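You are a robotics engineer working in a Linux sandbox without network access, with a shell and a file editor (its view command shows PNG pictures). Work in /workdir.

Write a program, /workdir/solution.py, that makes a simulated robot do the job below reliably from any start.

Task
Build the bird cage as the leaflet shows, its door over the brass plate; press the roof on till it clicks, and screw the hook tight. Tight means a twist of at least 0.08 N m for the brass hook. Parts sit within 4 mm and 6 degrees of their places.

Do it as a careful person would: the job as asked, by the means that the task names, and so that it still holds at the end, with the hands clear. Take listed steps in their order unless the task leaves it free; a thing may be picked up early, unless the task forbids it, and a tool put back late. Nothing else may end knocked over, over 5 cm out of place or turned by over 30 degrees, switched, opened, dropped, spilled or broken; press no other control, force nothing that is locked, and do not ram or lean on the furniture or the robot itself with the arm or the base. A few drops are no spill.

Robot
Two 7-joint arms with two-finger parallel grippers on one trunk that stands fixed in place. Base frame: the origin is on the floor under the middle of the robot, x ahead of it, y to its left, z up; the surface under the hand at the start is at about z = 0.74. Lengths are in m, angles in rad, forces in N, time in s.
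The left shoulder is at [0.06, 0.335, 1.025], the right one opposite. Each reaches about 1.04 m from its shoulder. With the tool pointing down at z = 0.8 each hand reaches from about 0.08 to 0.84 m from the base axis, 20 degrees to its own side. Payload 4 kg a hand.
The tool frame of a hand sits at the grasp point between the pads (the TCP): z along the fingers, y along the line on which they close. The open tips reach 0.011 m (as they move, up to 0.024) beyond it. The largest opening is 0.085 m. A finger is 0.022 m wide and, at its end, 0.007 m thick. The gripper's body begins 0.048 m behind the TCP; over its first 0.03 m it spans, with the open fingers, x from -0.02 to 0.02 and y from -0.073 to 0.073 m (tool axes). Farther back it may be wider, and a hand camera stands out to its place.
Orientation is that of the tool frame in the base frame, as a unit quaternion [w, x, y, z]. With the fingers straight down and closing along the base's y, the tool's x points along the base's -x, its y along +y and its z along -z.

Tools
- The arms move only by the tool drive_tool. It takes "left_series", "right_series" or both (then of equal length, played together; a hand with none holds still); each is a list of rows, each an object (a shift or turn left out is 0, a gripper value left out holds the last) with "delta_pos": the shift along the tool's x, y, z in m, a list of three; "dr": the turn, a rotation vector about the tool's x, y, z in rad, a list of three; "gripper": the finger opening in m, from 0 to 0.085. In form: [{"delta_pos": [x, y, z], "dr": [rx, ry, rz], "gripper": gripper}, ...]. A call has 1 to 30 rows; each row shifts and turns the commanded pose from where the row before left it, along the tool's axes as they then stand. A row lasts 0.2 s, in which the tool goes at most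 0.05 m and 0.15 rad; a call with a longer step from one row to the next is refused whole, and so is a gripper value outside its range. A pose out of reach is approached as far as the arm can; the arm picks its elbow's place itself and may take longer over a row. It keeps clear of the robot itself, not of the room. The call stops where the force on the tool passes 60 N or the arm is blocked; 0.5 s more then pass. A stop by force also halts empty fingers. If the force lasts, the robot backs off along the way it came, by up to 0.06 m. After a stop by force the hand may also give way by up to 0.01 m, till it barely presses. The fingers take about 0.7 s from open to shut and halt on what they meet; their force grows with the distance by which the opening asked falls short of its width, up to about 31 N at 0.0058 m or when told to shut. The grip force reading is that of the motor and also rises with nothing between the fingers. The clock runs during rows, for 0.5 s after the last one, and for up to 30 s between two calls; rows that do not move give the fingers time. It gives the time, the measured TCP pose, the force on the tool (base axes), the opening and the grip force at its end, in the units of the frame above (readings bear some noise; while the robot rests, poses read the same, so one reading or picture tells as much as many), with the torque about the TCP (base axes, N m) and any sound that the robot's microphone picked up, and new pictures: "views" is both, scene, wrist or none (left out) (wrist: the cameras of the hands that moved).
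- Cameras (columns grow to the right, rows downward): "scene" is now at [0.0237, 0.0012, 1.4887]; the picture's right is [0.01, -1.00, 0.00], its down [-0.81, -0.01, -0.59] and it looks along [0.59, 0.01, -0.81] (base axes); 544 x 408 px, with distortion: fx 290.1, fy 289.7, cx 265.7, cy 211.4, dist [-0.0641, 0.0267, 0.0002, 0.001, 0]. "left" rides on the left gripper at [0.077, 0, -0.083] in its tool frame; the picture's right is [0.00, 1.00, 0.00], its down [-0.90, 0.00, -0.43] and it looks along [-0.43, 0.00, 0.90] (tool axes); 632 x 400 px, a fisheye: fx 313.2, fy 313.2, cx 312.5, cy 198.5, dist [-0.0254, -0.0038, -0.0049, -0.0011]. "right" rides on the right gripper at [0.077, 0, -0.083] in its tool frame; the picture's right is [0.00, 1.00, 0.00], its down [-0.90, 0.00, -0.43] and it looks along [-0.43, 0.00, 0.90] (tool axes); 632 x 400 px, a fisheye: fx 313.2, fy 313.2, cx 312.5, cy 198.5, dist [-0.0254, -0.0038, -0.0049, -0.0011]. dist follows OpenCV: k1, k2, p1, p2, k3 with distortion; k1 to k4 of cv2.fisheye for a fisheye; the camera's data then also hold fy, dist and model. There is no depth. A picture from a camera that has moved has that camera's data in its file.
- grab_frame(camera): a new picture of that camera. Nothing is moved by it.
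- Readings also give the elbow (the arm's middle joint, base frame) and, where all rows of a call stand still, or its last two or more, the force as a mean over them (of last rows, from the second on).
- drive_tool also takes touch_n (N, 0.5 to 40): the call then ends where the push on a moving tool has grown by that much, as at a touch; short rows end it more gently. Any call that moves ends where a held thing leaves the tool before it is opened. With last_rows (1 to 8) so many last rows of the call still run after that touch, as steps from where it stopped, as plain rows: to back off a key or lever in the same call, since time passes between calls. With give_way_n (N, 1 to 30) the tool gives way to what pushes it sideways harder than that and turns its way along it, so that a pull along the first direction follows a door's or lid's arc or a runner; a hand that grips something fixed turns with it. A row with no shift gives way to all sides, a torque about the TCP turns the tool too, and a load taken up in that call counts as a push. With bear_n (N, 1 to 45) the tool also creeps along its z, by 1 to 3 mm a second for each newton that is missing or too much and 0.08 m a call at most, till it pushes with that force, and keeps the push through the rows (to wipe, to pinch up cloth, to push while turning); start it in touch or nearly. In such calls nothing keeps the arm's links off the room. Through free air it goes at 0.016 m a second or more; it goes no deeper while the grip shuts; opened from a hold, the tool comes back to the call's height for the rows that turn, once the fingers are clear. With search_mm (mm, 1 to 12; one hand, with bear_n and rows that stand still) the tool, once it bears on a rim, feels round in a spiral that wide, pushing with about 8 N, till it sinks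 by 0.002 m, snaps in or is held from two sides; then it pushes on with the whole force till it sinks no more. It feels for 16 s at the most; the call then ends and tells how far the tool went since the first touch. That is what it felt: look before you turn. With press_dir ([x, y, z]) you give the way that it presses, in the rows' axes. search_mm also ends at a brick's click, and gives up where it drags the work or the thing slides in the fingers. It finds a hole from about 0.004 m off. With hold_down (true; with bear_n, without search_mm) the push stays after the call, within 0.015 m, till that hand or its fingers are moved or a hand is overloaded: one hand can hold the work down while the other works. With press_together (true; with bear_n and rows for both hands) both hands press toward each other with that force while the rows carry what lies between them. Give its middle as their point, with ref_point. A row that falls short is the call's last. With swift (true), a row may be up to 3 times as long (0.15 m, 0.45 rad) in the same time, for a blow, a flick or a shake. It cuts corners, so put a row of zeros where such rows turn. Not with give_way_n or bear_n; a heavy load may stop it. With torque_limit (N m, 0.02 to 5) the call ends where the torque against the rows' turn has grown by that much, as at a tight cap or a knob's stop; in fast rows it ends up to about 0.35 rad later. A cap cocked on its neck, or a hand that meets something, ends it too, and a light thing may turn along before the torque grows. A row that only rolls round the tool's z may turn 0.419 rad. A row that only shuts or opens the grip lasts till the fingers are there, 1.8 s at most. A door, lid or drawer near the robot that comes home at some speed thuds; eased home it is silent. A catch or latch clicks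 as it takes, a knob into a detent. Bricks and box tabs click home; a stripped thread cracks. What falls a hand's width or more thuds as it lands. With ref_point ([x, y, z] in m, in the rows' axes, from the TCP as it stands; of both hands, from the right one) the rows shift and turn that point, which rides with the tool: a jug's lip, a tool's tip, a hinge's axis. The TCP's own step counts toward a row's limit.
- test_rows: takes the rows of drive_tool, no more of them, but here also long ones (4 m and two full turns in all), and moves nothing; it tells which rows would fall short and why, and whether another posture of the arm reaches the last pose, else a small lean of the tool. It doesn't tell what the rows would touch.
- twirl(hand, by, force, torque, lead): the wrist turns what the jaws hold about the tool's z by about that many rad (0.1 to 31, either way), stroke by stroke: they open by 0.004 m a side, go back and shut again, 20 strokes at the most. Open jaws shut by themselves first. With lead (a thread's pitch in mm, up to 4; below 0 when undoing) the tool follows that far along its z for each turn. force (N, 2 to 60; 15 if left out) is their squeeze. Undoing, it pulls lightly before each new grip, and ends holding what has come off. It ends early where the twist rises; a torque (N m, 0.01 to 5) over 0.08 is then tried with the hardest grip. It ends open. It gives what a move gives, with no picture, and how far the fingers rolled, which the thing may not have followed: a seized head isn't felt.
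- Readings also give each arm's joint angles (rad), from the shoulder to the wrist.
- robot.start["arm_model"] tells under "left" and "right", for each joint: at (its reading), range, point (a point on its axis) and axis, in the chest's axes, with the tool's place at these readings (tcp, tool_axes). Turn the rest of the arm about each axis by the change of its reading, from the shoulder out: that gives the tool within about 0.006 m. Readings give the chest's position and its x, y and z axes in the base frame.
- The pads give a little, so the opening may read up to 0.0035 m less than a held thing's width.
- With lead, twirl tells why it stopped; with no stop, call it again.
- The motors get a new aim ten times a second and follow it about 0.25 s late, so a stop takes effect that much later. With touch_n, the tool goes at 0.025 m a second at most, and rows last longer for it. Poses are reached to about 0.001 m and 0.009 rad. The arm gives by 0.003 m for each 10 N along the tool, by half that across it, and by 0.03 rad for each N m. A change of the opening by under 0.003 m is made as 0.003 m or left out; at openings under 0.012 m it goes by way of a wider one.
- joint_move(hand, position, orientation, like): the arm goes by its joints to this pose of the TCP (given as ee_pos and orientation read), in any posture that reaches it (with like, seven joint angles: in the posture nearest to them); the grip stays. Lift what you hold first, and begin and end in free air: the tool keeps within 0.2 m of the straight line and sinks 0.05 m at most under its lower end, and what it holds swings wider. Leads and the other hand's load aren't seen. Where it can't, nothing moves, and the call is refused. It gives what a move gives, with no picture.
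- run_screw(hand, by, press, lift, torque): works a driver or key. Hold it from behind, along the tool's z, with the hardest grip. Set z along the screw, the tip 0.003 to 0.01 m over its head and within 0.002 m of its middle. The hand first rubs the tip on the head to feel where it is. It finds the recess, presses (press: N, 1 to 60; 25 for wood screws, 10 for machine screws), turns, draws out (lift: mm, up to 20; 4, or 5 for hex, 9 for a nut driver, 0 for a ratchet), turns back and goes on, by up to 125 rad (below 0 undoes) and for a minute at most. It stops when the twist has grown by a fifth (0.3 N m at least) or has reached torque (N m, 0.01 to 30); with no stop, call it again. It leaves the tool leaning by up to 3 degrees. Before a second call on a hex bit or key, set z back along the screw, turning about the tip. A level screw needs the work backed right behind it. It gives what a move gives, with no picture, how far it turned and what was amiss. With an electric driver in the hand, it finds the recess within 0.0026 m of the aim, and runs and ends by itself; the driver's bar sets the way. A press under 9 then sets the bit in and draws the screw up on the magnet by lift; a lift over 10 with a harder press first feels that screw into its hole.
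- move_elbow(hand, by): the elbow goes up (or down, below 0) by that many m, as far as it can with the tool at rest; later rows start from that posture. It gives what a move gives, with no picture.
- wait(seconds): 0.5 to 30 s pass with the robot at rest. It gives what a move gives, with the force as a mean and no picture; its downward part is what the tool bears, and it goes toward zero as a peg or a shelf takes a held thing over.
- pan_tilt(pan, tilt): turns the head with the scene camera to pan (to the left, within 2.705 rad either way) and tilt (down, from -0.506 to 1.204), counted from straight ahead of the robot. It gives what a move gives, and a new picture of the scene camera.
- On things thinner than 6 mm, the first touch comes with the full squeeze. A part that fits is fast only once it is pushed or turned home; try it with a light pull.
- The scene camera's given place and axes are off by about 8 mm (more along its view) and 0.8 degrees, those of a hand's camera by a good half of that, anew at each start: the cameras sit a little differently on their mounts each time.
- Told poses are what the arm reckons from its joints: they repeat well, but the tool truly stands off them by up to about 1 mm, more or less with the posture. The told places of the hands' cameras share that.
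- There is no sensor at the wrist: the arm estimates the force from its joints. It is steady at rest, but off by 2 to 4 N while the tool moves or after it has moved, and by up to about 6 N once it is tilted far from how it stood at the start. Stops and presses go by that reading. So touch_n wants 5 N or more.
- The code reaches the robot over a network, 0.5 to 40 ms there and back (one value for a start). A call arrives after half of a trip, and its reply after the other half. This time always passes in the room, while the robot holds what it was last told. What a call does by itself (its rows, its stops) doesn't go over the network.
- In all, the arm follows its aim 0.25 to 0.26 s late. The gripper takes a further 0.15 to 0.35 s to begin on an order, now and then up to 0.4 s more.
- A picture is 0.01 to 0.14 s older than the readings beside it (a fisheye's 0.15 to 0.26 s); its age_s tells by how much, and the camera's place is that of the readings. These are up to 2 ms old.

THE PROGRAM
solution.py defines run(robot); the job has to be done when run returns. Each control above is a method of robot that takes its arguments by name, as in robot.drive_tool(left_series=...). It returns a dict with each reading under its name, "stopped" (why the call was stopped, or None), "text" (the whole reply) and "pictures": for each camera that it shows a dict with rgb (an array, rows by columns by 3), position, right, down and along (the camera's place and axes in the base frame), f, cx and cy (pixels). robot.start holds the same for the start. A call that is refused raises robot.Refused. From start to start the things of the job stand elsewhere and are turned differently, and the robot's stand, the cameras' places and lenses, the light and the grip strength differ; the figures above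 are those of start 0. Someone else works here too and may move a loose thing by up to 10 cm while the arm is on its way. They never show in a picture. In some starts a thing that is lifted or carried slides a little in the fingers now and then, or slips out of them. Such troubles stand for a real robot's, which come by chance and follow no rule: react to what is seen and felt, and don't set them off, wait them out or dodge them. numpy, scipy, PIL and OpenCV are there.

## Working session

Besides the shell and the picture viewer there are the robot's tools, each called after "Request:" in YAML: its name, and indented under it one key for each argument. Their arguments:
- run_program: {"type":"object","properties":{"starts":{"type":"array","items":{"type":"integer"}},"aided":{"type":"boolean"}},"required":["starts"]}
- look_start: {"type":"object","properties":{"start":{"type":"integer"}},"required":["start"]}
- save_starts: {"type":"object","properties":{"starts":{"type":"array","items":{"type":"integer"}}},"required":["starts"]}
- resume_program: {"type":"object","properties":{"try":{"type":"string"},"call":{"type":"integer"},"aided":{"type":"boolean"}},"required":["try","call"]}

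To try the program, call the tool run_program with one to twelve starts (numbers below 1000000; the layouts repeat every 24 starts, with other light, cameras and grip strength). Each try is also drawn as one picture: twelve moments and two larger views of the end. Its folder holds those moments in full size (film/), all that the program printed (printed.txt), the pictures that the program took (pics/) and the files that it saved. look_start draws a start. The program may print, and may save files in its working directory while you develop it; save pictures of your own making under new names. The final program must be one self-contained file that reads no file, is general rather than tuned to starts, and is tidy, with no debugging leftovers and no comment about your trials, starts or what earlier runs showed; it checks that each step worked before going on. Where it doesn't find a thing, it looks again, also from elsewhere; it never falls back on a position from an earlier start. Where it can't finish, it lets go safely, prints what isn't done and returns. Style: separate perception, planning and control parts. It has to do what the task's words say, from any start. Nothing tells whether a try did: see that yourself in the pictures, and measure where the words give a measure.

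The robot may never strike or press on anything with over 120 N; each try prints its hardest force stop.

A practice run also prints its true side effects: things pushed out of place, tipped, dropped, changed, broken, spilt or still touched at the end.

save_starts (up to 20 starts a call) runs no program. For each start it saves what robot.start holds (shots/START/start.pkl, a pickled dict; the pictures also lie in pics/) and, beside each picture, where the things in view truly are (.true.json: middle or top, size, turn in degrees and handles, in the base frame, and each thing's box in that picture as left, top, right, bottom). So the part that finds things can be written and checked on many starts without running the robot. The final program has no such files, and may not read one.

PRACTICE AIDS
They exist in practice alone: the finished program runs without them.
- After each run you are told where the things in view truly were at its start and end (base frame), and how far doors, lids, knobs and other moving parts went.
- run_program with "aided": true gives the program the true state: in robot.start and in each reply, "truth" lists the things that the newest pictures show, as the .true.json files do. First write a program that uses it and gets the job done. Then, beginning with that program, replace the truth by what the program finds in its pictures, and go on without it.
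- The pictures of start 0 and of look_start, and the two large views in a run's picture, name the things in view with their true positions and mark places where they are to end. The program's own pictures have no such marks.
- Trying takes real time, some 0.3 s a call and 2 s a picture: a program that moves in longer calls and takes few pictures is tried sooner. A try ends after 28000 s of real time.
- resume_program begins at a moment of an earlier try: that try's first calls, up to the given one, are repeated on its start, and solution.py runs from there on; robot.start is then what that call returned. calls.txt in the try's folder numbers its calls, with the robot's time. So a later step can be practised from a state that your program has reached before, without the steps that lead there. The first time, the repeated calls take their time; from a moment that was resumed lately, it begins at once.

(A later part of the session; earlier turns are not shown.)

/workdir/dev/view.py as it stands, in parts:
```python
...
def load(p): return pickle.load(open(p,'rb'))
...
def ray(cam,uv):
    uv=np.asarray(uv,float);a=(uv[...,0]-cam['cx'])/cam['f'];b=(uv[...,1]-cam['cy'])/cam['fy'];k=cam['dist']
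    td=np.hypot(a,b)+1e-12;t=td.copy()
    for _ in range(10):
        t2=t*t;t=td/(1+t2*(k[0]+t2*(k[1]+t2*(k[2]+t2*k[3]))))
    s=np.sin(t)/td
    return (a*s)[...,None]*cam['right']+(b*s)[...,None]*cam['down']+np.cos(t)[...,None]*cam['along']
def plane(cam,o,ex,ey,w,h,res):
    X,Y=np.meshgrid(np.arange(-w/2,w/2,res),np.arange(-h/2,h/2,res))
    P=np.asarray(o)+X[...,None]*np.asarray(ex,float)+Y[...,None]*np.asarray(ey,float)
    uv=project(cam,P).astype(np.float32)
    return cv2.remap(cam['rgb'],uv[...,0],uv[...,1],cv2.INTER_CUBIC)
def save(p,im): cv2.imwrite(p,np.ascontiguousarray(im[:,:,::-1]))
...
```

```bash
cd /workdir; head -32 runs/004_start0/printed.txt | cut -c1-700
```

```text
right go [ 0.4 -0.3  1.1] err mm [0.6 0.7 0. ] deg 0.16 F [0.6, 0.8, 1.0] t 2.1
left go [0.5 0.3 1.1] err mm [-0.3 -0.7  0.5] deg 0.0 F [0.6, -1.2, 0.7] t 4.1
[0.775, 0.218, 0.9] {'stopped': None, 'text': 'left hand would fall short: row 1 (row 1: joint 4 at its end (1 is at the shoulder); short by 0.015 m and 0.07 rad; no clear posture reaches the last pose from here; it does with the tool turned by [0.0, -0.262, 0.0] rad about the base axes)', 'left hand would fall short': 'row 1 (row 1: joint 4 at its end (1 is at the shoulder); short by 0.015 m and 0.07 rad; no clear posture reaches the last pose from here; it does with the tool turned by [0.0, -0.262, 0.0] rad about the base axes)', 'truth': [{'name': 'side grille', 'centre': [0.72, 0.22, 0.832], 'size': [0.18, 0.02, 0.148], 'yaw': -92.0, 'tilt': 0, 'foot_top_z': [0.758, 0.906]}, {'name': 'si
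[0.775, 0.218, 0.9] {'stopped': None, 'text': 'left hand would fall short: row 1 (row 1: joint 6, 7 at its end (1 is at the shoulder); short by 0.189 m and 0.855 rad; no clear posture reaches the last pose from here; it does with the tool turned by [0.0, -0.262, 0.0] rad about the base axes)', 'left hand would fall short': 'row 1 (row 1: joint 6, 7 at its end (1 is at the shoulder); short by 0.189 m and 0.855 rad; no clear posture reaches the last pose from here; it does with the tool turned by [0.0, -0.262, 0.0] rad about the base axes)', 'truth': [{'name': 'side grille', 'centre': [0.72, 0.22, 0.832], 'size': [0.18, 0.02, 0.148], 'yaw': -92.0, 'tilt': 0, 'foot_top_z': [0.758, 0.906]}, {'na
[0.83, 0.218, 0.9] {'stopped': None, 'text': 'left hand would fall short: row 1 (row 1: joint 6, 7 at its end (1 is at the shoulder); short by 0.228 m and 0.908 rad; no clear posture reaches the last pose from here; it does with the tool turned by [0.0, -0.524, 0.0] rad about the base axes)', 'left hand would fall short': 'row 1 (row 1: joint 6, 7 at its end (1 is at the shoulder); short by 0.228 m and 0.908 rad; no clear posture reaches the last pose from here; it does with the tool turned by [0.0, -0.524, 0.0] rad about the base axes)', 'truth': [{'name': 'side grille', 'centre': [0.72, 0.22, 0.832], 'size': [0.18, 0.02, 0.148], 'yaw': -92.0, 'tilt': 0, 'foot_top_z': [0.758, 0.906]}, {'nam
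[0.83, 0.218, 0.9] {'stopped': None, 'text': 'left hand would fall short: row 1 (row 1: joint 6, 7 at its end (1 is at the shoulder); short by 0.212 m and 0.838 rad; another posture of the arm reaches the last pose)', 'left hand would fall short': 'row 1 (row 1: joint 6, 7 at its end (1 is at the shoulder); short by 0.212 m and 0.838 rad; another posture of the arm reaches the last pose)', 'truth': [{'name': 'side grille', 'centre': [0.72, 0.22, 0.832], 'size': [0.18, 0.02, 0.148], 'yaw': -92.0, 'tilt': 0, 'foot_top_z': [0.758, 0.906]}, {'name': 'side grille', 'centre': [0.775, 0.218, 0.832], 'size': [0.18, 0.02, 0.148], 'yaw': -92.0, 'tilt': 0, 'foot_top_z': [0.758, 0.906]}, {'name': 'back 
[0.83, 0.218, 0.9] {'stopped': None, 'text': 'left hand would fall short: row 1 (row 1: joint 7 at its end (1 is at the shoulder); short by 0.207 m and 0.873 rad; another posture of the arm reaches the last pose)', 'left hand would fall short': 'row 1 (row 1: joint 7 at its end (1 is at the shoulder); short by 0.207 m and 0.873 rad; another posture of the arm reaches the last pose)', 'truth': [{'name': 'side grille', 'centre': [0.72, 0.22, 0.832], 'size': [0.18, 0.02, 0.148], 'yaw': -92.0, 'tilt': 0, 'foot_top_z': [0.758, 0.906]}, {'name': 'side grille', 'centre': [0.775, 0.218, 0.832], 'size': [0.18, 0.02, 0.148], 'yaw': -92.0, 'tilt': 0, 'foot_top_z': [0.758, 0.906]}, {'name': 'back grille
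[0.71, -0.02, 1.07] {'stopped': None, 'text': 'left hand would fall short: row 1 (row 1: joint 7 at its end (1 is at the shoulder); short by 0.139 m and 0.628 rad; another posture of the arm reaches the last pose)', 'left hand would fall short': 'row 1 (row 1: joint 7 at its end (1 is at the shoulder); short by 0.139 m and 0.628 rad; another posture of the arm reaches the last pose)', 'truth': [{'name': 'side grille', 'centre': [0.72, 0.22, 0.832], 'size': [0.18, 0.02, 0.148], 'yaw': -92.0, 'tilt': 0, 'foot_top_z': [0.758, 0.906]}, {'name': 'side grille', 'centre': [0.775, 0.218, 0.832], 'size': [0.18, 0.02, 0.148], 'yaw': -92.0, 'tilt': 0, 'foot_top_z': [0.758, 0.906]}, {'name': 'back grill
left go [0.4997 0.2993 1.    ] err mm [ 0.2  0.9 -0.3] deg 0.0 F [0.0, 0.0, 3.9] t 6.0
STOP stopped in row 6 (left hand): the arm was blocked (upper arm on something outside); the commanded pose is now the measured one
left go [0.6535 0.3292 1.    ] err mm [-33.2  -3.3   2.6] deg 11.83 F [0.4, 1.2, 1.1] t 8.6
STOP stopped in row 1 (left hand): the arm was blocked (upper arm on something outside); the commanded pose is now the measured one
left go [0.6535 0.3292 0.9592] err mm [-31.5  -3.5  52.3] deg 11.33 F [0.2, 1.5, 1.8] t 9.4
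[-0.75, 1.173, -1.868, 1.414, 1.241, 1.559, 3.06]
left go [0.622  0.3258 1.    ] err mm [-0.1 -4.   4.7] deg 0.74 F [-0.4, 1.9, 3.6] t 11.1
STOP stopped in row 1 (left hand): the arm was blocked (upper arm on something outside); the commanded pose is now the measured one
left go [0.6866 0.3625 1.    ] err mm [-65.2 -45.3  20.2] deg 24.98 F [0.0, 0.1, 1.8] t 12.7
STOP stopped in row 1 (left hand): the arm was blocked (upper arm on something outside); the commanded pose is now the measured one
left go [0.6866 0.3625 0.8994] err mm [-60.7 -52.4 135.1] deg 23.1 F [1.3, 0.9, 1.4] t 14.5
[-0.707, 1.169, -1.939, 1.41, 1.304, 1.606, 3.056]
left go [0.6259 0.3101 1.    ] err mm [ 0.2 -7.1  7.9] deg 1.28 F [1.4, -0.1, 2.7] t 16.2
STOP stopped in row 1 (left hand): the arm was blocked (upper arm on something outside); the commanded pose is now the measured one
left go [0.7373 0.3324 1.    ] err mm [-111.1  -26.1   11.7] deg 29.5 F [2.0, -0.5, 1.8] t 17.8
STOP stopped in row 1 (left hand): the arm was blocked; the commanded pose is now the measured one
left go [0.7373 0.3324 0.9816] err mm [-110.1  -28.3   33.8] deg 28.17 F [1.2, 0.2, 3.0] t 18.6
[-0.696, 1.196, -1.929, 1.475, 1.361, 1.587, 3.049]
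left go [0.6273 0.304  1.    ] err mm [ 0.7 -5.2  7. ] deg 0.95 F [2.4, 0.3, 2.7] t 20.3
STOP stopped in row 1 (left hand): the arm was blocked (upper arm on something outside); the commanded pose is now the measured one
left go [0.7469 0.2431 1.    ] err mm [-110.9   57.7    5.1] deg 16.6 F [1.2, 1.3, 2.1] t 21.2
STOP stopped in row 1 (left hand): the arm was blocked (upper arm on something outside); the commanded pose is now the measured one
left go [0.7469 0.2431 0.9823] err mm [-101.9   55.6   27.8] deg 15.82 F [2.5, 1.2, 2.6] t 22.2
[-0.614, 1.246, -1.969, 1.407, 1.452, 1.677, 3.06]
```

View /workdir/runs/004_start0/film.png

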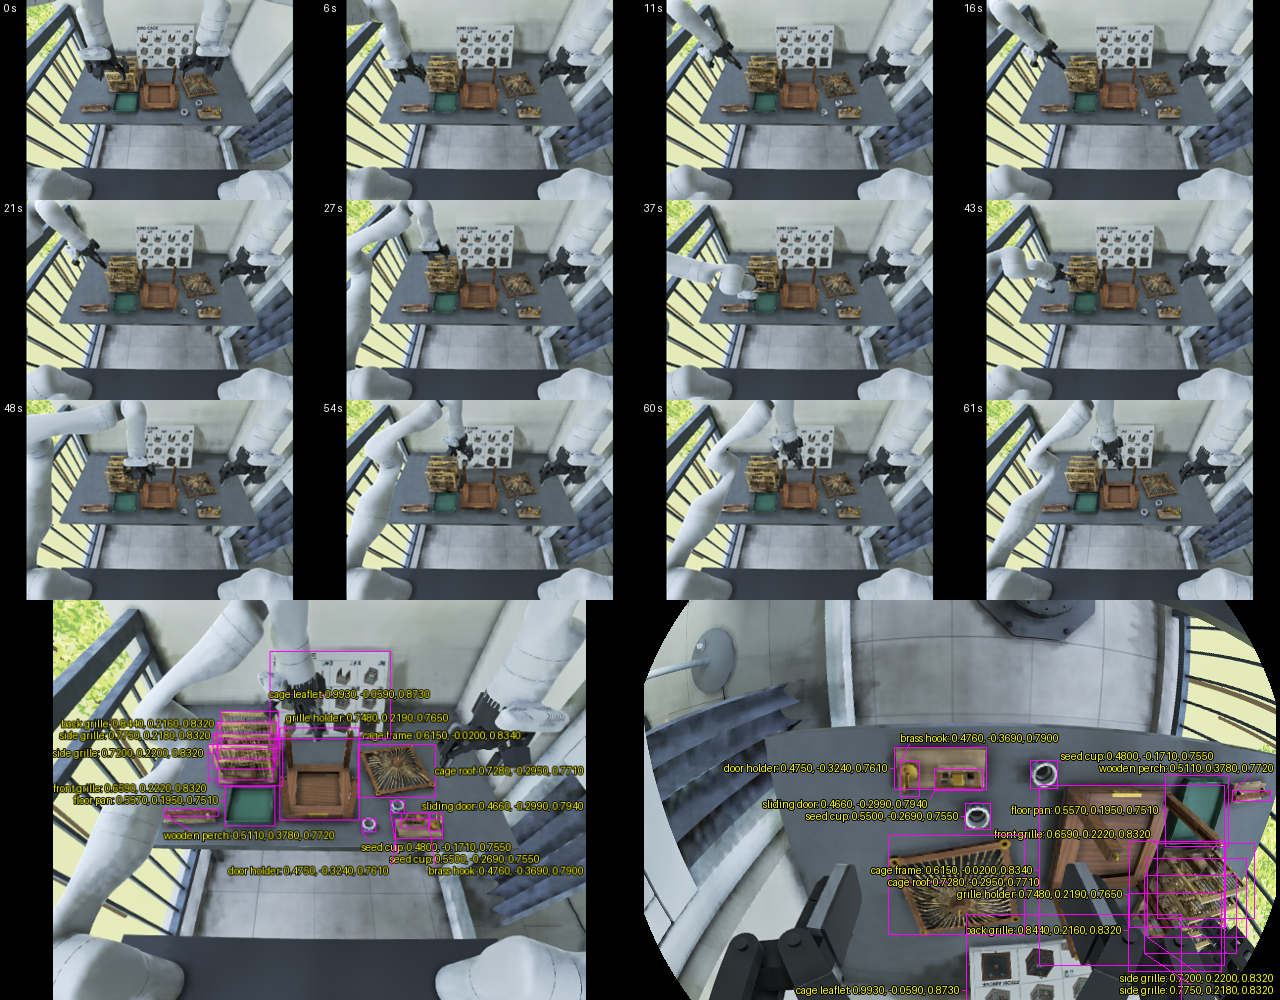

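```bash
cd /workdir; python3 -c "
import pickle,numpy as np,cv2
ims=[]
for s in (4,7,2):
    d=pickle.load(open(f'shots/{s}/start.pkl','rb'))
    print(s,d['left_orientation'],d['left_joint angles'],d['left_elbow'],d['right_joint angles'])
    ims.append(np.hstack([d['pictures']['scene']['rgb'][:400],d['pictures']['left']['rgb'][::-1,::-1]]))
cv2.imwrite('pics/m.png',np.vstack(ims)[:,:,::-1])
"
```

```text
4 [0.0, 0.001, 1.0, 0.0] [-0.648, 0.778, 0.251, 0.838, -0.176, 1.539, -2.307] [0.293, 0.5129, 1.3231] [-0.22, 0.56, -0.883, 1.414, 0.433, 1.368, 2.468]
7 [0.001, 0.0, 1.0, 0.0] [-0.681, 0.777, 0.204, 0.857, -0.143, 1.518, -2.307] [0.286, 0.52, 1.324] [-0.525, 0.377, -1.253, 1.51, 0.358, 1.511, 2.41]
2 [0.0, 0.0, 1.0, -0.001] [-0.581, 0.079, 0.15, 1.473, -0.012, 1.592, -2.41] [0.085, 0.3528, 1.444] [-0.15, 0.316, -0.784, 1.496, 0.223, 1.421, 2.501]
```

View /workdir/pics/m.png

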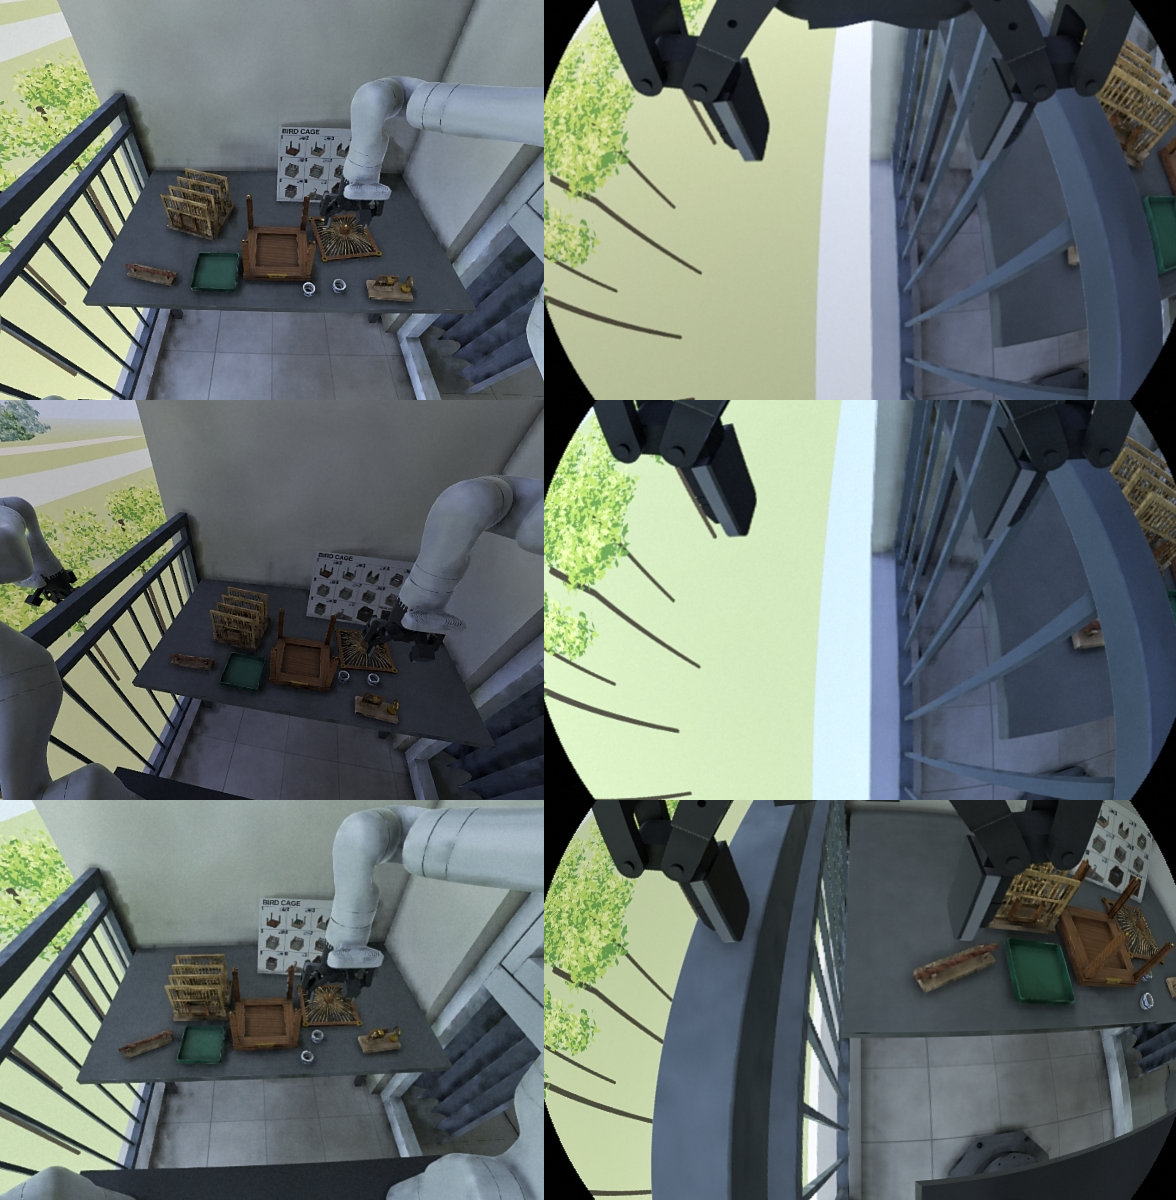

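```bash
cd /workdir; cat > /tmp/a.py <<'E'
import sys; sys.path.insert(0,'dev')
from view import *
def cam(s,c): return load(f'shots/{s}/start.pkl')['pictures'][c]
def sray(c,uv):
    K=np.array([[c['f'],0,c['cx']],[0,c['fy'],c['cy']],[0,0,1]])
    a=cv2.undistortPoints(np.array([[uv]],float),K,np.array(c['dist']))[0,0]
    return a[0]*c['right']+a[1]*c['down']+c['along']
def yz(c,r): return c['position'][1:],r[1:]/np.linalg.norm(r[1:])
def inter(a,b):
    t=np.linalg.solve(np.array([a[1],-b[1]]).T,b[0]-a[0]); return a[0]+t[0]*a[1]
c2=cam(2,'left'); s2=cam(2,'scene'); s4=cam(4,'scene')
L=lambda c,x,y: yz(c,ray(c,[631-x,399-y]))
print('outer top',inter(L(c2,109,300),yz(s4,sray(s4,[0,188]))))
print('inner top',inter(L(c2,186,300),yz(s4,sray(s4,[0,215]))))
for nm,uv in dict(bl=(153,170),fl=(84,304),fr=(472,311),br=(405,175)).items():
    r=sray(s4,uv); print(nm,s4['position']+r*(0.74-s4['position'][2])/r[2])
r=sray(s4,(122,94)); print(s4['position']+r*(1.1-s4['position'][2])/r[2])
E
python3 /tmp/a.py; python3 dev/view.py runs/004_start0/{rack4,rack5,rack6,post0,post1,post2}.pkl
```

```text
outer top [0.63999078 1.11890813]
inner top [0.61898091 1.08595645]
bl [1.13300732 0.57838783 0.74      ]
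fl [0.41992571 0.5664106  0.74      ]
fr [ 0.4184074  -0.61153115  0.74      ]
br [ 1.11402503 -0.65266729  0.74      ]
[1.16784953 0.62282738 1.1       ]
```

View /workdir/pics/v.png

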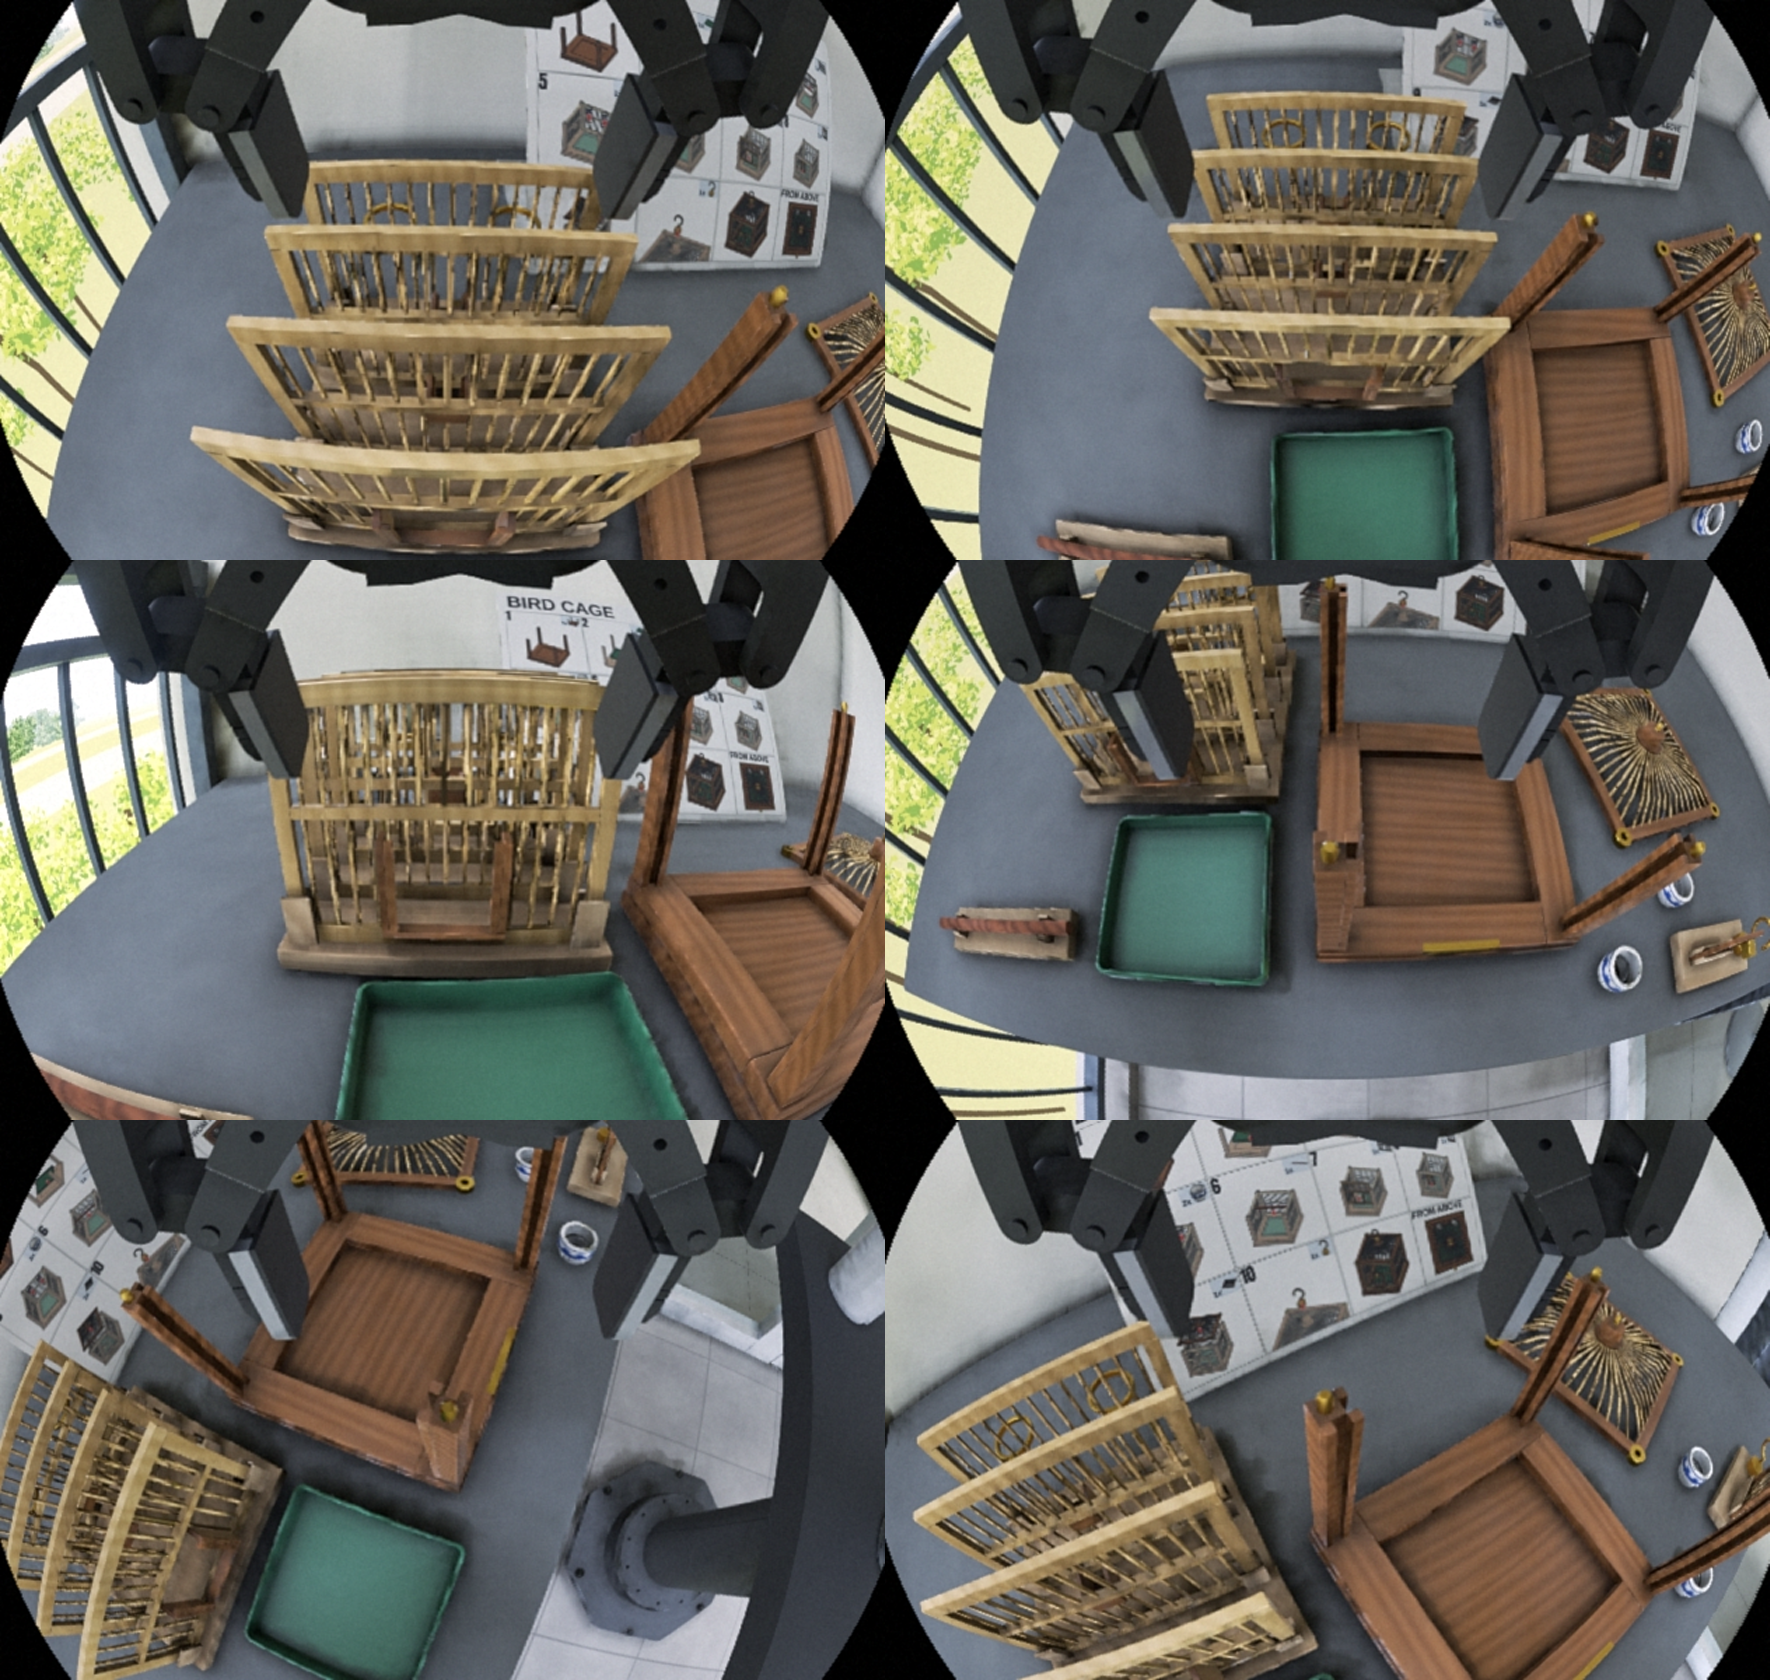

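```bash
cd /workdir
cat > dev/ba.py <<'E'
import sys,glob; sys.path.insert(0,'dev')
from view import *
from scipy.spatial.transform import Rotation as Rot
from scipy.optimize import least_squares
def corr(c,x):
    c=dict(c); R=np.array([c['right'],c['down'],c['along']]).T
    U,_,V=np.linalg.svd(R); R=U@V
    c['position']=c['position']+R@x[:3]; R=R@Rot.from_rotvec(x[3:6]).as_matrix()
    c['right'],c['down'],c['along']=R.T; return c
def calib(files):
    cams=[load(f) for f in files]; sift=cv2.SIFT_create(3000,contrastThreshold=0.015)
    F=[]
    for c in cams:
        g=cv2.cvtColor(c['rgb'],cv2.COLOR_RGB2GRAY); g=cv2.resize(g,None,fx=2,fy=2,interpolation=cv2.INTER_CUBIC)
        k,d=sift.detectAndCompute(g,None); F.append(((np.array([p.pt for p in k])-0.5-0.25)/2,d))
    M=[];bf=cv2.BFMatcher()
    for i in range(len(cams)):
        for j in range(i):
            if np.linalg.norm(cams[i]['position']-cams[j]['position'])<0.02: continue
            m=[a for a,b in bf.knnMatch(F[i][1],F[j][1],k=2) if a.distance<0.7*b.distance]
            if len(m)<5: continue
            a=F[i][0][[x.queryIdx for x in m]];b=F[j][0][[x.trainIdx for x in m]]
            ok=np.linalg.norm(a-b,axis=1)>3
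            if ok.sum()>4: M.append((i,j,a[ok],b[ok]))
    def res(x,M):
        C=[corr(c,x) for c in cams];out=[]
        for i,j,a,b in M:
            ra,rb=ray(C[i],a),ray(C[j],b);t=C[j]['position']-C[i]['position'];t/=np.linalg.norm(t)
            na,nb=np.cross(t,ra),np.cross(t,rb)
            out.append(313*np.sum(na*rb,1)/np.sqrt((na**2).sum(1)+(nb**2).sum(1)))
        return out
    x=np.zeros(6)
    for th in (12,4,1.5,1):
        M2=[(i,j,a[abs(r)<th],b[abs(r)<th]) for (i,j,a,b),r in zip(M,res(x,M))]
        s=least_squares(lambda x:np.concatenate(res(x,M2)+[x[:3]/0.004,x[3:]/0.008]),x,loss='soft_l1',f_scale=0.4,x_scale=0.001);x=s.x
        print(th,len(s.fun),np.median(abs(s.fun)).round(3),(x[:3]*1000).round(2),np.degrees(x[3:]).round(3))
    print('sd',np.sqrt(np.diag(np.linalg.inv(s.jac.T@s.jac)))*0.4*1000)
    return x
if __name__=='__main__':
    fs=glob.glob('runs/00[34]_start0/*.pkl')
    out={}
    for h in('left','right'):
        out[h]=calib([f for f in fs if load(f)['cam']==h])
    pickle.dump(out,open('dev/cal0.pkl','wb'))
E
time python3 dev/ba.py
```

```text
12 4483 0.225 [ 2.26  2.81 -2.61] [-0.408 -0.542  0.044]
4 4024 0.186 [ 3.29  3.03 -2.68] [-0.405 -0.629  0.05 ]
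1.5 3711 0.166 [ 3.49  2.88 -2.68] [-0.413 -0.644  0.047]
1 3580 0.159 [ 3.55  2.91 -2.73] [-0.418 -0.646  0.046]
sd [0.16234849 0.1595121  0.17973744 0.26982459 0.25607875 0.21740352]
12 720 0.338 [-0.15  3.5  -4.69] [-0.498  0.316  0.261]
4 606 0.223 [ 0.08 -0.98 -4.17] [-0.465  0.343  0.296]
1.5 553 0.194 [ 0.39 -2.98 -4.05] [-0.418  0.341  0.292]
1 536 0.19 [ 0.39 -3.28 -4.02] [-0.404  0.332  0.29 ]
sd [1.63636047 0.75688979 0.21772238 0.72212466 0.54983612 0.34895344]
real	0m13.154s
user	0m22.286s
sys	0m0.488s
```

```bash
cd /workdir; cat > dev/meas.py <<'E'
import sys; sys.path.insert(0,'dev')
from view import *
from ba import corr
CAL=load('dev/cal0.pkl')
def C(p):
    c=load(p if p.endswith('.pkl') else glob1(p)); return corr(c,CAL[c['cam']])
def glob1(p):
    import glob; r,n=p.split('/'); return glob.glob(f'runs/{int(r):03d}_*/{n}.pkl')[0]
def grid(c,o,ex,ey,w,h,px=560,step=0.01,gain=1.3,o2=(0,0),label=''):
    """picture of the plane o+u*ex+v*ey centred at o2, v up; ticks in mm"""
    res=w/px; ex=np.array(ex,float);ey=np.array(ey,float)
    im=plane(c,np.array(o)+o2[0]*ex+o2[1]*ey,ex,-ey,w,h,res)[:int(h/res-1e-6),:px]; im=np.ascontiguousarray(np.clip(im*gain,0,255).astype(np.uint8))
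    H,W=im.shape[:2]
    us=np.arange(np.ceil((o2[0]-w/2)/step),(o2[0]+w/2)/step)*step; vs=np.arange(np.ceil((o2[1]-h/2)/step),(o2[1]+h/2)/step)*step
    for u in us:
        X=int(round((u-o2[0]+w/2)/res)); cv2.putText(im,'%d'%round(u*1000),(X-10,H-4),0,0.36,(255,255,0),1)
        for v in vs:
            Y=int(round((h/2-(v-o2[1]))/res)); cv2.drawMarker(im,(X,Y),(0,255,255),cv2.MARKER_CROSS,5,1)
    for v in vs:
        Y=int(round((h/2-(v-o2[1]))/res)); cv2.putText(im,'%d'%round(v*1000),(1,Y+4),0,0.36,(255,255,0),1)
    cv2.putText(im,label,(40,14),0,0.5,(255,255,255),1)
    return im
def sheet(ims,n=3,p='pics/v.png'):
    H=max(i.shape[0] for i in ims);W=max(i.shape[1] for i in ims)
    ims=[np.pad(i,((0,H-i.shape[0]+2),(0,W-i.shape[1]+2),(0,0))) for i in ims]
    while len(ims)%n: ims.append(ims[0]*0)
    save(p,np.vstack([np.hstack(ims[i:i+n]) for i in range(0,len(ims),n)]))
def tri(obs):
    A=np.zeros((3,3));b=np.zeros(3)
    for c,uv in obs:
        r=ray(c,uv);M=np.eye(3)-np.outer(r,r);A+=M;b+=M@c['position']
    return np.linalg.solve(A,b)
E
cat > /tmp/a.py <<'E'
import sys; sys.path.insert(0,'dev')
from meas import *
ims=[]
for n in ['post0','post1','post3']:
    c=C('4/'+n); print(c['position'])
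    ims.append(grid(c,[0.615,-0.02,0.919],[0,-1,0],[1,0,0],0.045,0.045,480,0.005,o2=(-0.095,-0.095),label=n))
for n in ['post0','post2','post3']:
    c=C('4/'+n)
    ims.append(grid(c,[0.615,-0.02,0.77],[0,-1,0],[1,0,0],0.26,0.26,480,0.02,label=n))
sheet(ims)
E
python3 /tmp/a.py
```

```text
[0.44784599 0.07903612 1.07642627]
[0.49820465 0.12311417 1.08529036]
[0.52737607 0.071671   1.10279012]
```

View /workdir/pics/v.png

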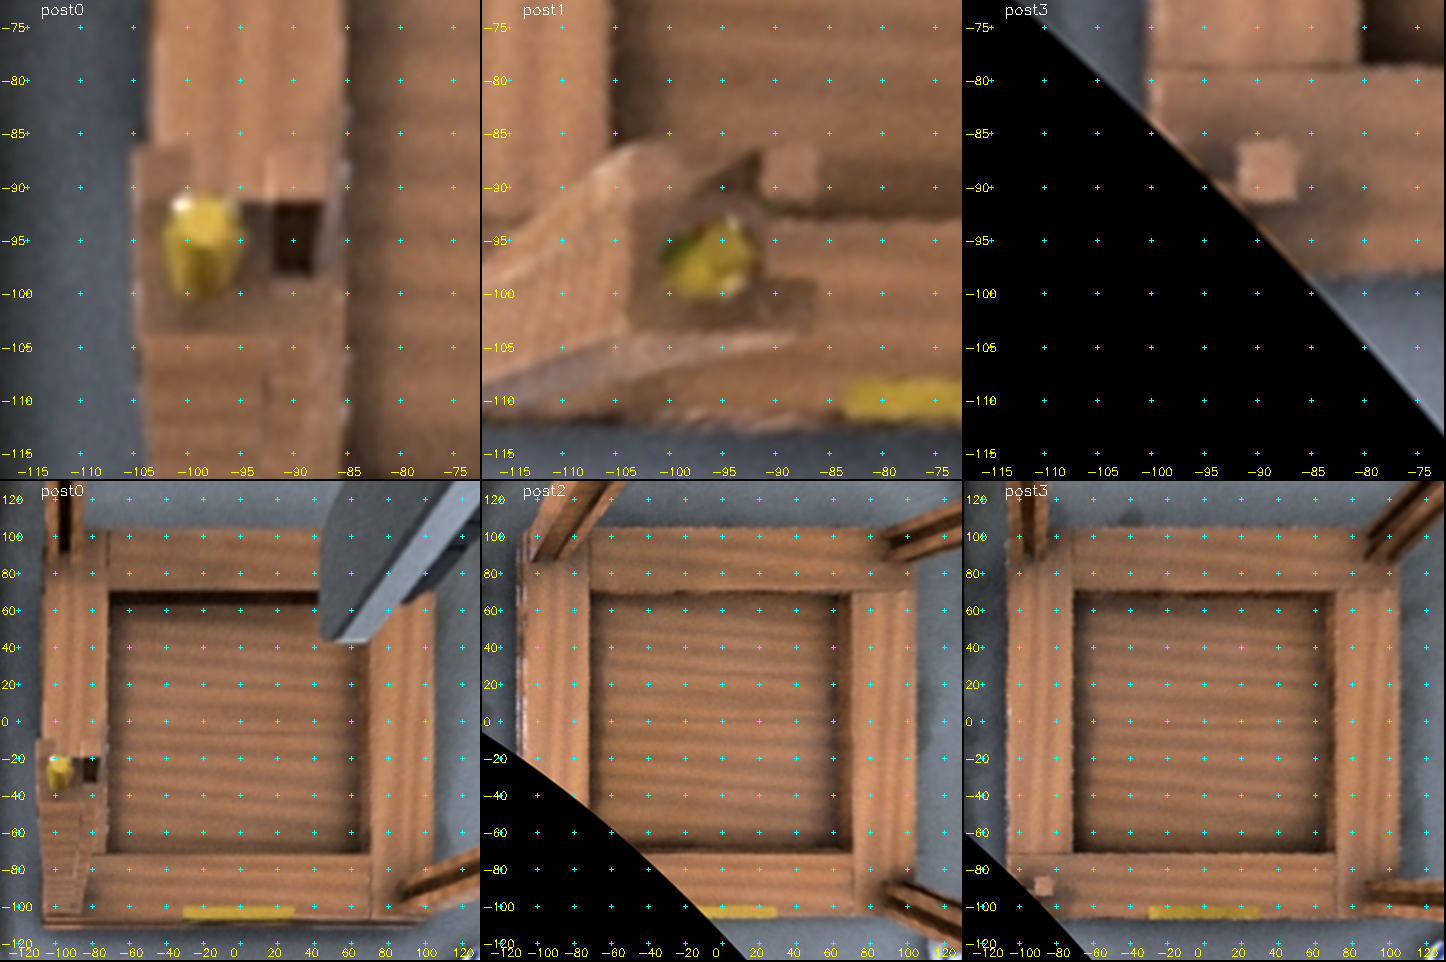

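```bash
cd /workdir; cat > /tmp/a.py <<'E'
import sys; sys.path.insert(0,'dev')
from meas import *
def ax(y): y=np.radians(y); return np.array([np.cos(y),np.sin(y),0]),np.array([-np.sin(y),np.cos(y),0])
ims=[]
u,n=ax(-92);Z=[0,0,1]
for nm in ['4/rack5','4/rack4']:
    ims.append(grid(C(nm),[0.748,0.219,0.906],u,n,0.22,0.22,600,0.01,label=nm))
ims.append(grid(C('4/rack6'),np.array([0.748,0.219,0.758])-0.0855*n,u,Z,0.22,0.2,600,0.01,o2=(0,0.07),label='front'))
sheet(ims)
E
python3 /tmp/a.py
```

```text
(no output)
```

View /workdir/pics/v.png

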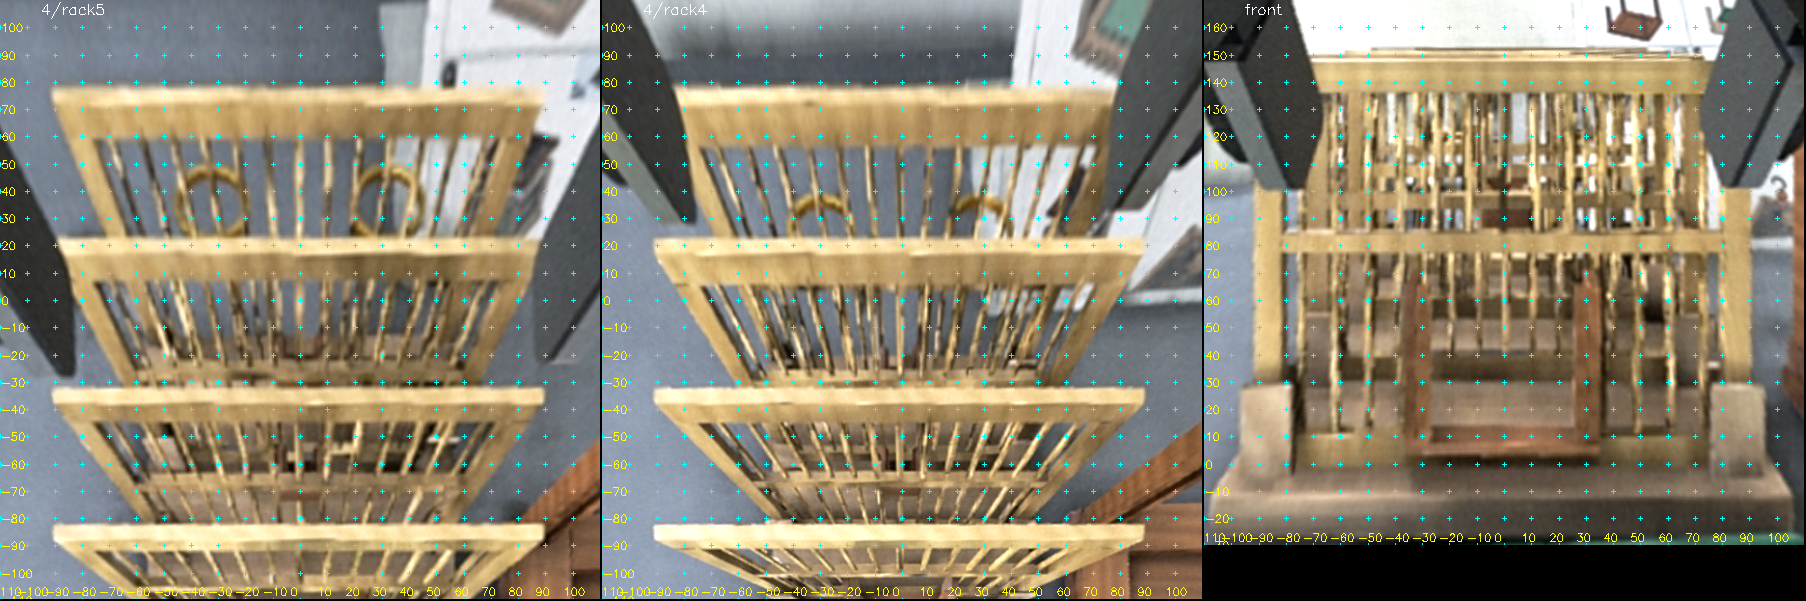

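```bash
cd /workdir
cat > dev/x2.py <<'E'
import numpy as np, pickle, math
from scipy.spatial.transform import Rotation as Rot
np.set_printoptions(suppress=True,precision=4,linewidth=160)
def qR(q): return Rot.from_quat([q[1],q[2],q[3],q[0]]).as_matrix()
def Rq(R):
    q=Rot.from_matrix(R).as_quat(); return [float(q[3]),float(q[0]),float(q[1]),float(q[2])]
DOWN=np.diag([-1.,1,-1])
def Rz(a): return Rot.from_euler('z',a,degrees=True).as_matrix()
def Ry(a): return Rot.from_euler('y',a,degrees=True).as_matrix()
def Rx(a): return Rot.from_euler('x',a,degrees=True).as_matrix()
CAM=np.array([0.077,0,-0.083]); ALONG=np.array([-0.43,0,0.903]); Z=np.array([0,0,1.])
LIM=np.array([3.054,2.199,3.054,2.53,3.054,2.042,3.054])
def postures(h,p,R):
    sg=1 if h=='left' else -1
    S=np.array([0.06,0.335*sg,1.025]);L1,L2,L3=0.4208,0.3144,0.3095
    W=np.array(p)-L3*R[:,2];D=np.linalg.norm(W-S);out=[]
    if D>L1+L2-0.002: print('too far',D); D=L1+L2-0.002
    w=(W-S)/np.linalg.norm(W-S);up=Z-w*w[2];up/=np.linalg.norm(up);side=np.cross(up,w)*sg
    a=(L1**2-L2**2+D*D)/(2*D);r=math.sqrt(L1**2-a*a)
    for psi in range(-40,61,10):
        E=S+a*w+r*(math.cos(math.radians(psi))*up+math.sin(math.radians(psi))*side)
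        ua=(E-S)/L1;fa=(W-E);fa/=np.linalg.norm(fa)
        q1=math.atan2(ua[1],ua[0]);q2=math.acos(ua[2]);R2=Rot.from_euler('ZY',[q1,q2]).as_matrix()
        b=R2.T@fa;q3=math.atan2(b[1],b[0]);q4=math.acos(b[2]);R4=R2@Rot.from_euler('ZY',[q3,q4]).as_matrix()
        q5,q6,q7=Rot.from_matrix(R4.T@R@Rz(180)).as_euler('ZYZ')
        q=np.array([-q1*sg,q2,q3*sg,q4,q5*sg,q6,q7*sg])
        m=(LIM-abs(q)).min()
        cost=((psi-5)/40)**2+(max(0,0.4-m)/0.2)**2+(100 if m<0.02 else 0)+(max(0,abs(E[1])-0.48)/0.03)**2
        out.append((cost,psi,q))
    return sorted(out,key=lambda t:t[0])
class X:
    def __init__(s,robot):
        s.r=robot; s.last=dict(robot.start); s.cmd={h:s.pose(h) for h in('left','right')}
    def pose(s,h): return np.array(s.last[h+'_ee_pos']),qR(s.last[h+'_orientation'])
    def upd(s,r):
        s.last={**s.last,**r}
        extra=[l for l in r['text'].split('\n') if l.split(':')[0] not in KN and not l.startswith(('left_','right_'))]
        if extra: print('   >>',' | '.join(extra)[:600])
        return r
    def rep(s,h,w):
        q,Q=s.pose(h);p,R=s.cmd[h]
        print(h[0],w,q,'e',np.round((q-p)*1000,1),np.round(np.degrees(Rot.from_matrix(Q@R.T).as_rotvec()),1),'F',s.last[h+'_contact_force'],s.last[h+'_torque'],'w',s.last[h+'_gripper_width'],'q',np.round(s.last[h+'_joint angles'],2),'t',s.last['time'])
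    def jm(s,h,p,R):
        c,psi,q=postures(h,p,R)[0]
        try: r=s.upd(s.r.joint_move(hand=h,position=[float(v) for v in p],orientation=Rq(R),like=q.tolist()))
        except s.r.Refused as e: print('REFUSED',p,e); return False
        s.cmd[h]=(np.array(p,float),R); s.rep(h,'jm'); print('      like',np.round(q,2),psi); 
        if r['stopped']: s.cmd[h]=s.pose(h)
        return True
    def go(s,h,p,R=None,step=0.04,ang=0.13,grip=None,still=0,**kw):
        p0,R0=s.cmd[h]; p=np.array(p,float)
        if R is None: R=R0
        rv=Rot.from_matrix(R0.T@R).as_rotvec()
        n=max(1,math.ceil(np.linalg.norm(p-p0)/step),math.ceil(np.linalg.norm(rv)/ang))
        rows=[];Rc=R0
        for i in range(n):
            row={'delta_pos':(Rc.T@(p-p0)/n).tolist(),'dr':(rv/n).tolist()}
            if grip is not None: row['gripper']=grip
            rows.append(row); Rc=Rc@Rot.from_rotvec(rv/n).as_matrix()
        rows+=[{}]*still
        s.cmd[h]=(p,R)
        while rows:
            r=s.upd(s.r.drive_tool(**{h+'_series':rows[:30]},**kw)); rows=rows[30:]
            if r['stopped']: break
        s.rep(h,'go')
        if r['stopped'] or 'bear_n' in kw or 'give_way_n' in kw: s.cmd[h]=s.pose(h)
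        return r
    def by(s,h,d,**kw): return s.go(h,s.cmd[h][0]+np.array(d,float),**kw)
    def grip(s,h,w):
        r=s.upd(s.r.drive_tool(**{h+'_series':[{'gripper':w}]}))
        s.rep(h,'grip %.4f %s'%(w,r[h+'_gripper_force'])); return r
    def snap(s,cam,name):
        r=s.r.grab_frame(camera=cam)
        d=dict(r['pictures'][cam]); d['state']={k:v for k,v in s.last.items() if k not in('pictures','arm_model')}; d['truth']=r.get('truth'); d['cam']=cam
        pickle.dump(d,open(name+'.pkl','wb')); return d
    def look(s,h,target,dist,yaw=0,pitch=0,name=None,jm=False):
        R=Rz(yaw)@Ry(-pitch)@DOWN
        c=np.array(target)-dist*(R@ALONG)
        (s.jm if jm else s.go)(h,c-R@CAM,R)
        return s.snap(h,name)
KN={'time','chest position','chest axes','head pan, tilt','truth'}
def ax(y): y=np.radians(y); return np.array([np.cos(y),np.sin(y),0]),np.array([-np.sin(y),np.cos(y),0])
def GR(yaw,phi,lean,cam):
    """grille frame (u,n,z); tool closes along n; phi>0: wrist toward +u; lean>0: wrist toward -n; cam=+1: camera on +u side"""
    B=np.array([[cam,0,0],[0,-cam,0],[0,0,-1.]])
    return Rz(yaw)@Rx(lean)@Ry(phi)@B
E
cat > dev/e3.py <<'E'
def run(robot):
    x=X(robot);L='left';R_='right'
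    x.jm(R_,[0.40,-0.25,1.10],Rz(60)@DOWN)
    u,n=ax(-92);c=np.array([0.748,0.219,0.0])
    g=c-0.035*n+0.898*Z+0.03*u
    R=GR(-92,0,0,1)
    x.jm(L,g+[-0.04,0,0.10],R); x.grip(L,0.03)
    x.go(L,g+0.04*Z); x.snap(L,'pre')
    x.go(L,g,step=0.02); x.grip(L,0.0); x.snap(L,'held')
    for d in (-1,-1,-1,-1,-1,-1,3,3,1,1,1,1,1,1,-6):
        x.by(L,n*d*0.001,still=2)
    x.by(L,0.05*Z,step=0.01)
    x.go(L,g+[-0.08,0,0.06]*np.array([0,0,1])+[0,0,0.0])
    x.go(L,g+[-0.02,0,0.06])
    x.go(L,g+[-0.03,0,0.165])
    x.go(L,[0.50,0.15,1.07])
    x.go(L,[0.45,0.10,1.02],GR(180,0,0,1))
    x.snap(L,'held2')
    T=np.array([0.48,0.10,0.955])
    x.look(R_,T,0.27,90,55,'g0',jm=True)
    x.look(R_,T,0.22,90,35,'g1')
    x.look(R_,T,0.22,55,45,'g2')
    x.look(R_,T,0.22,125,45,'g3')
    x.snap('scene','sc')
E
cat dev/x2.py dev/e3.py > solution.py
```

```text
(no output)
```

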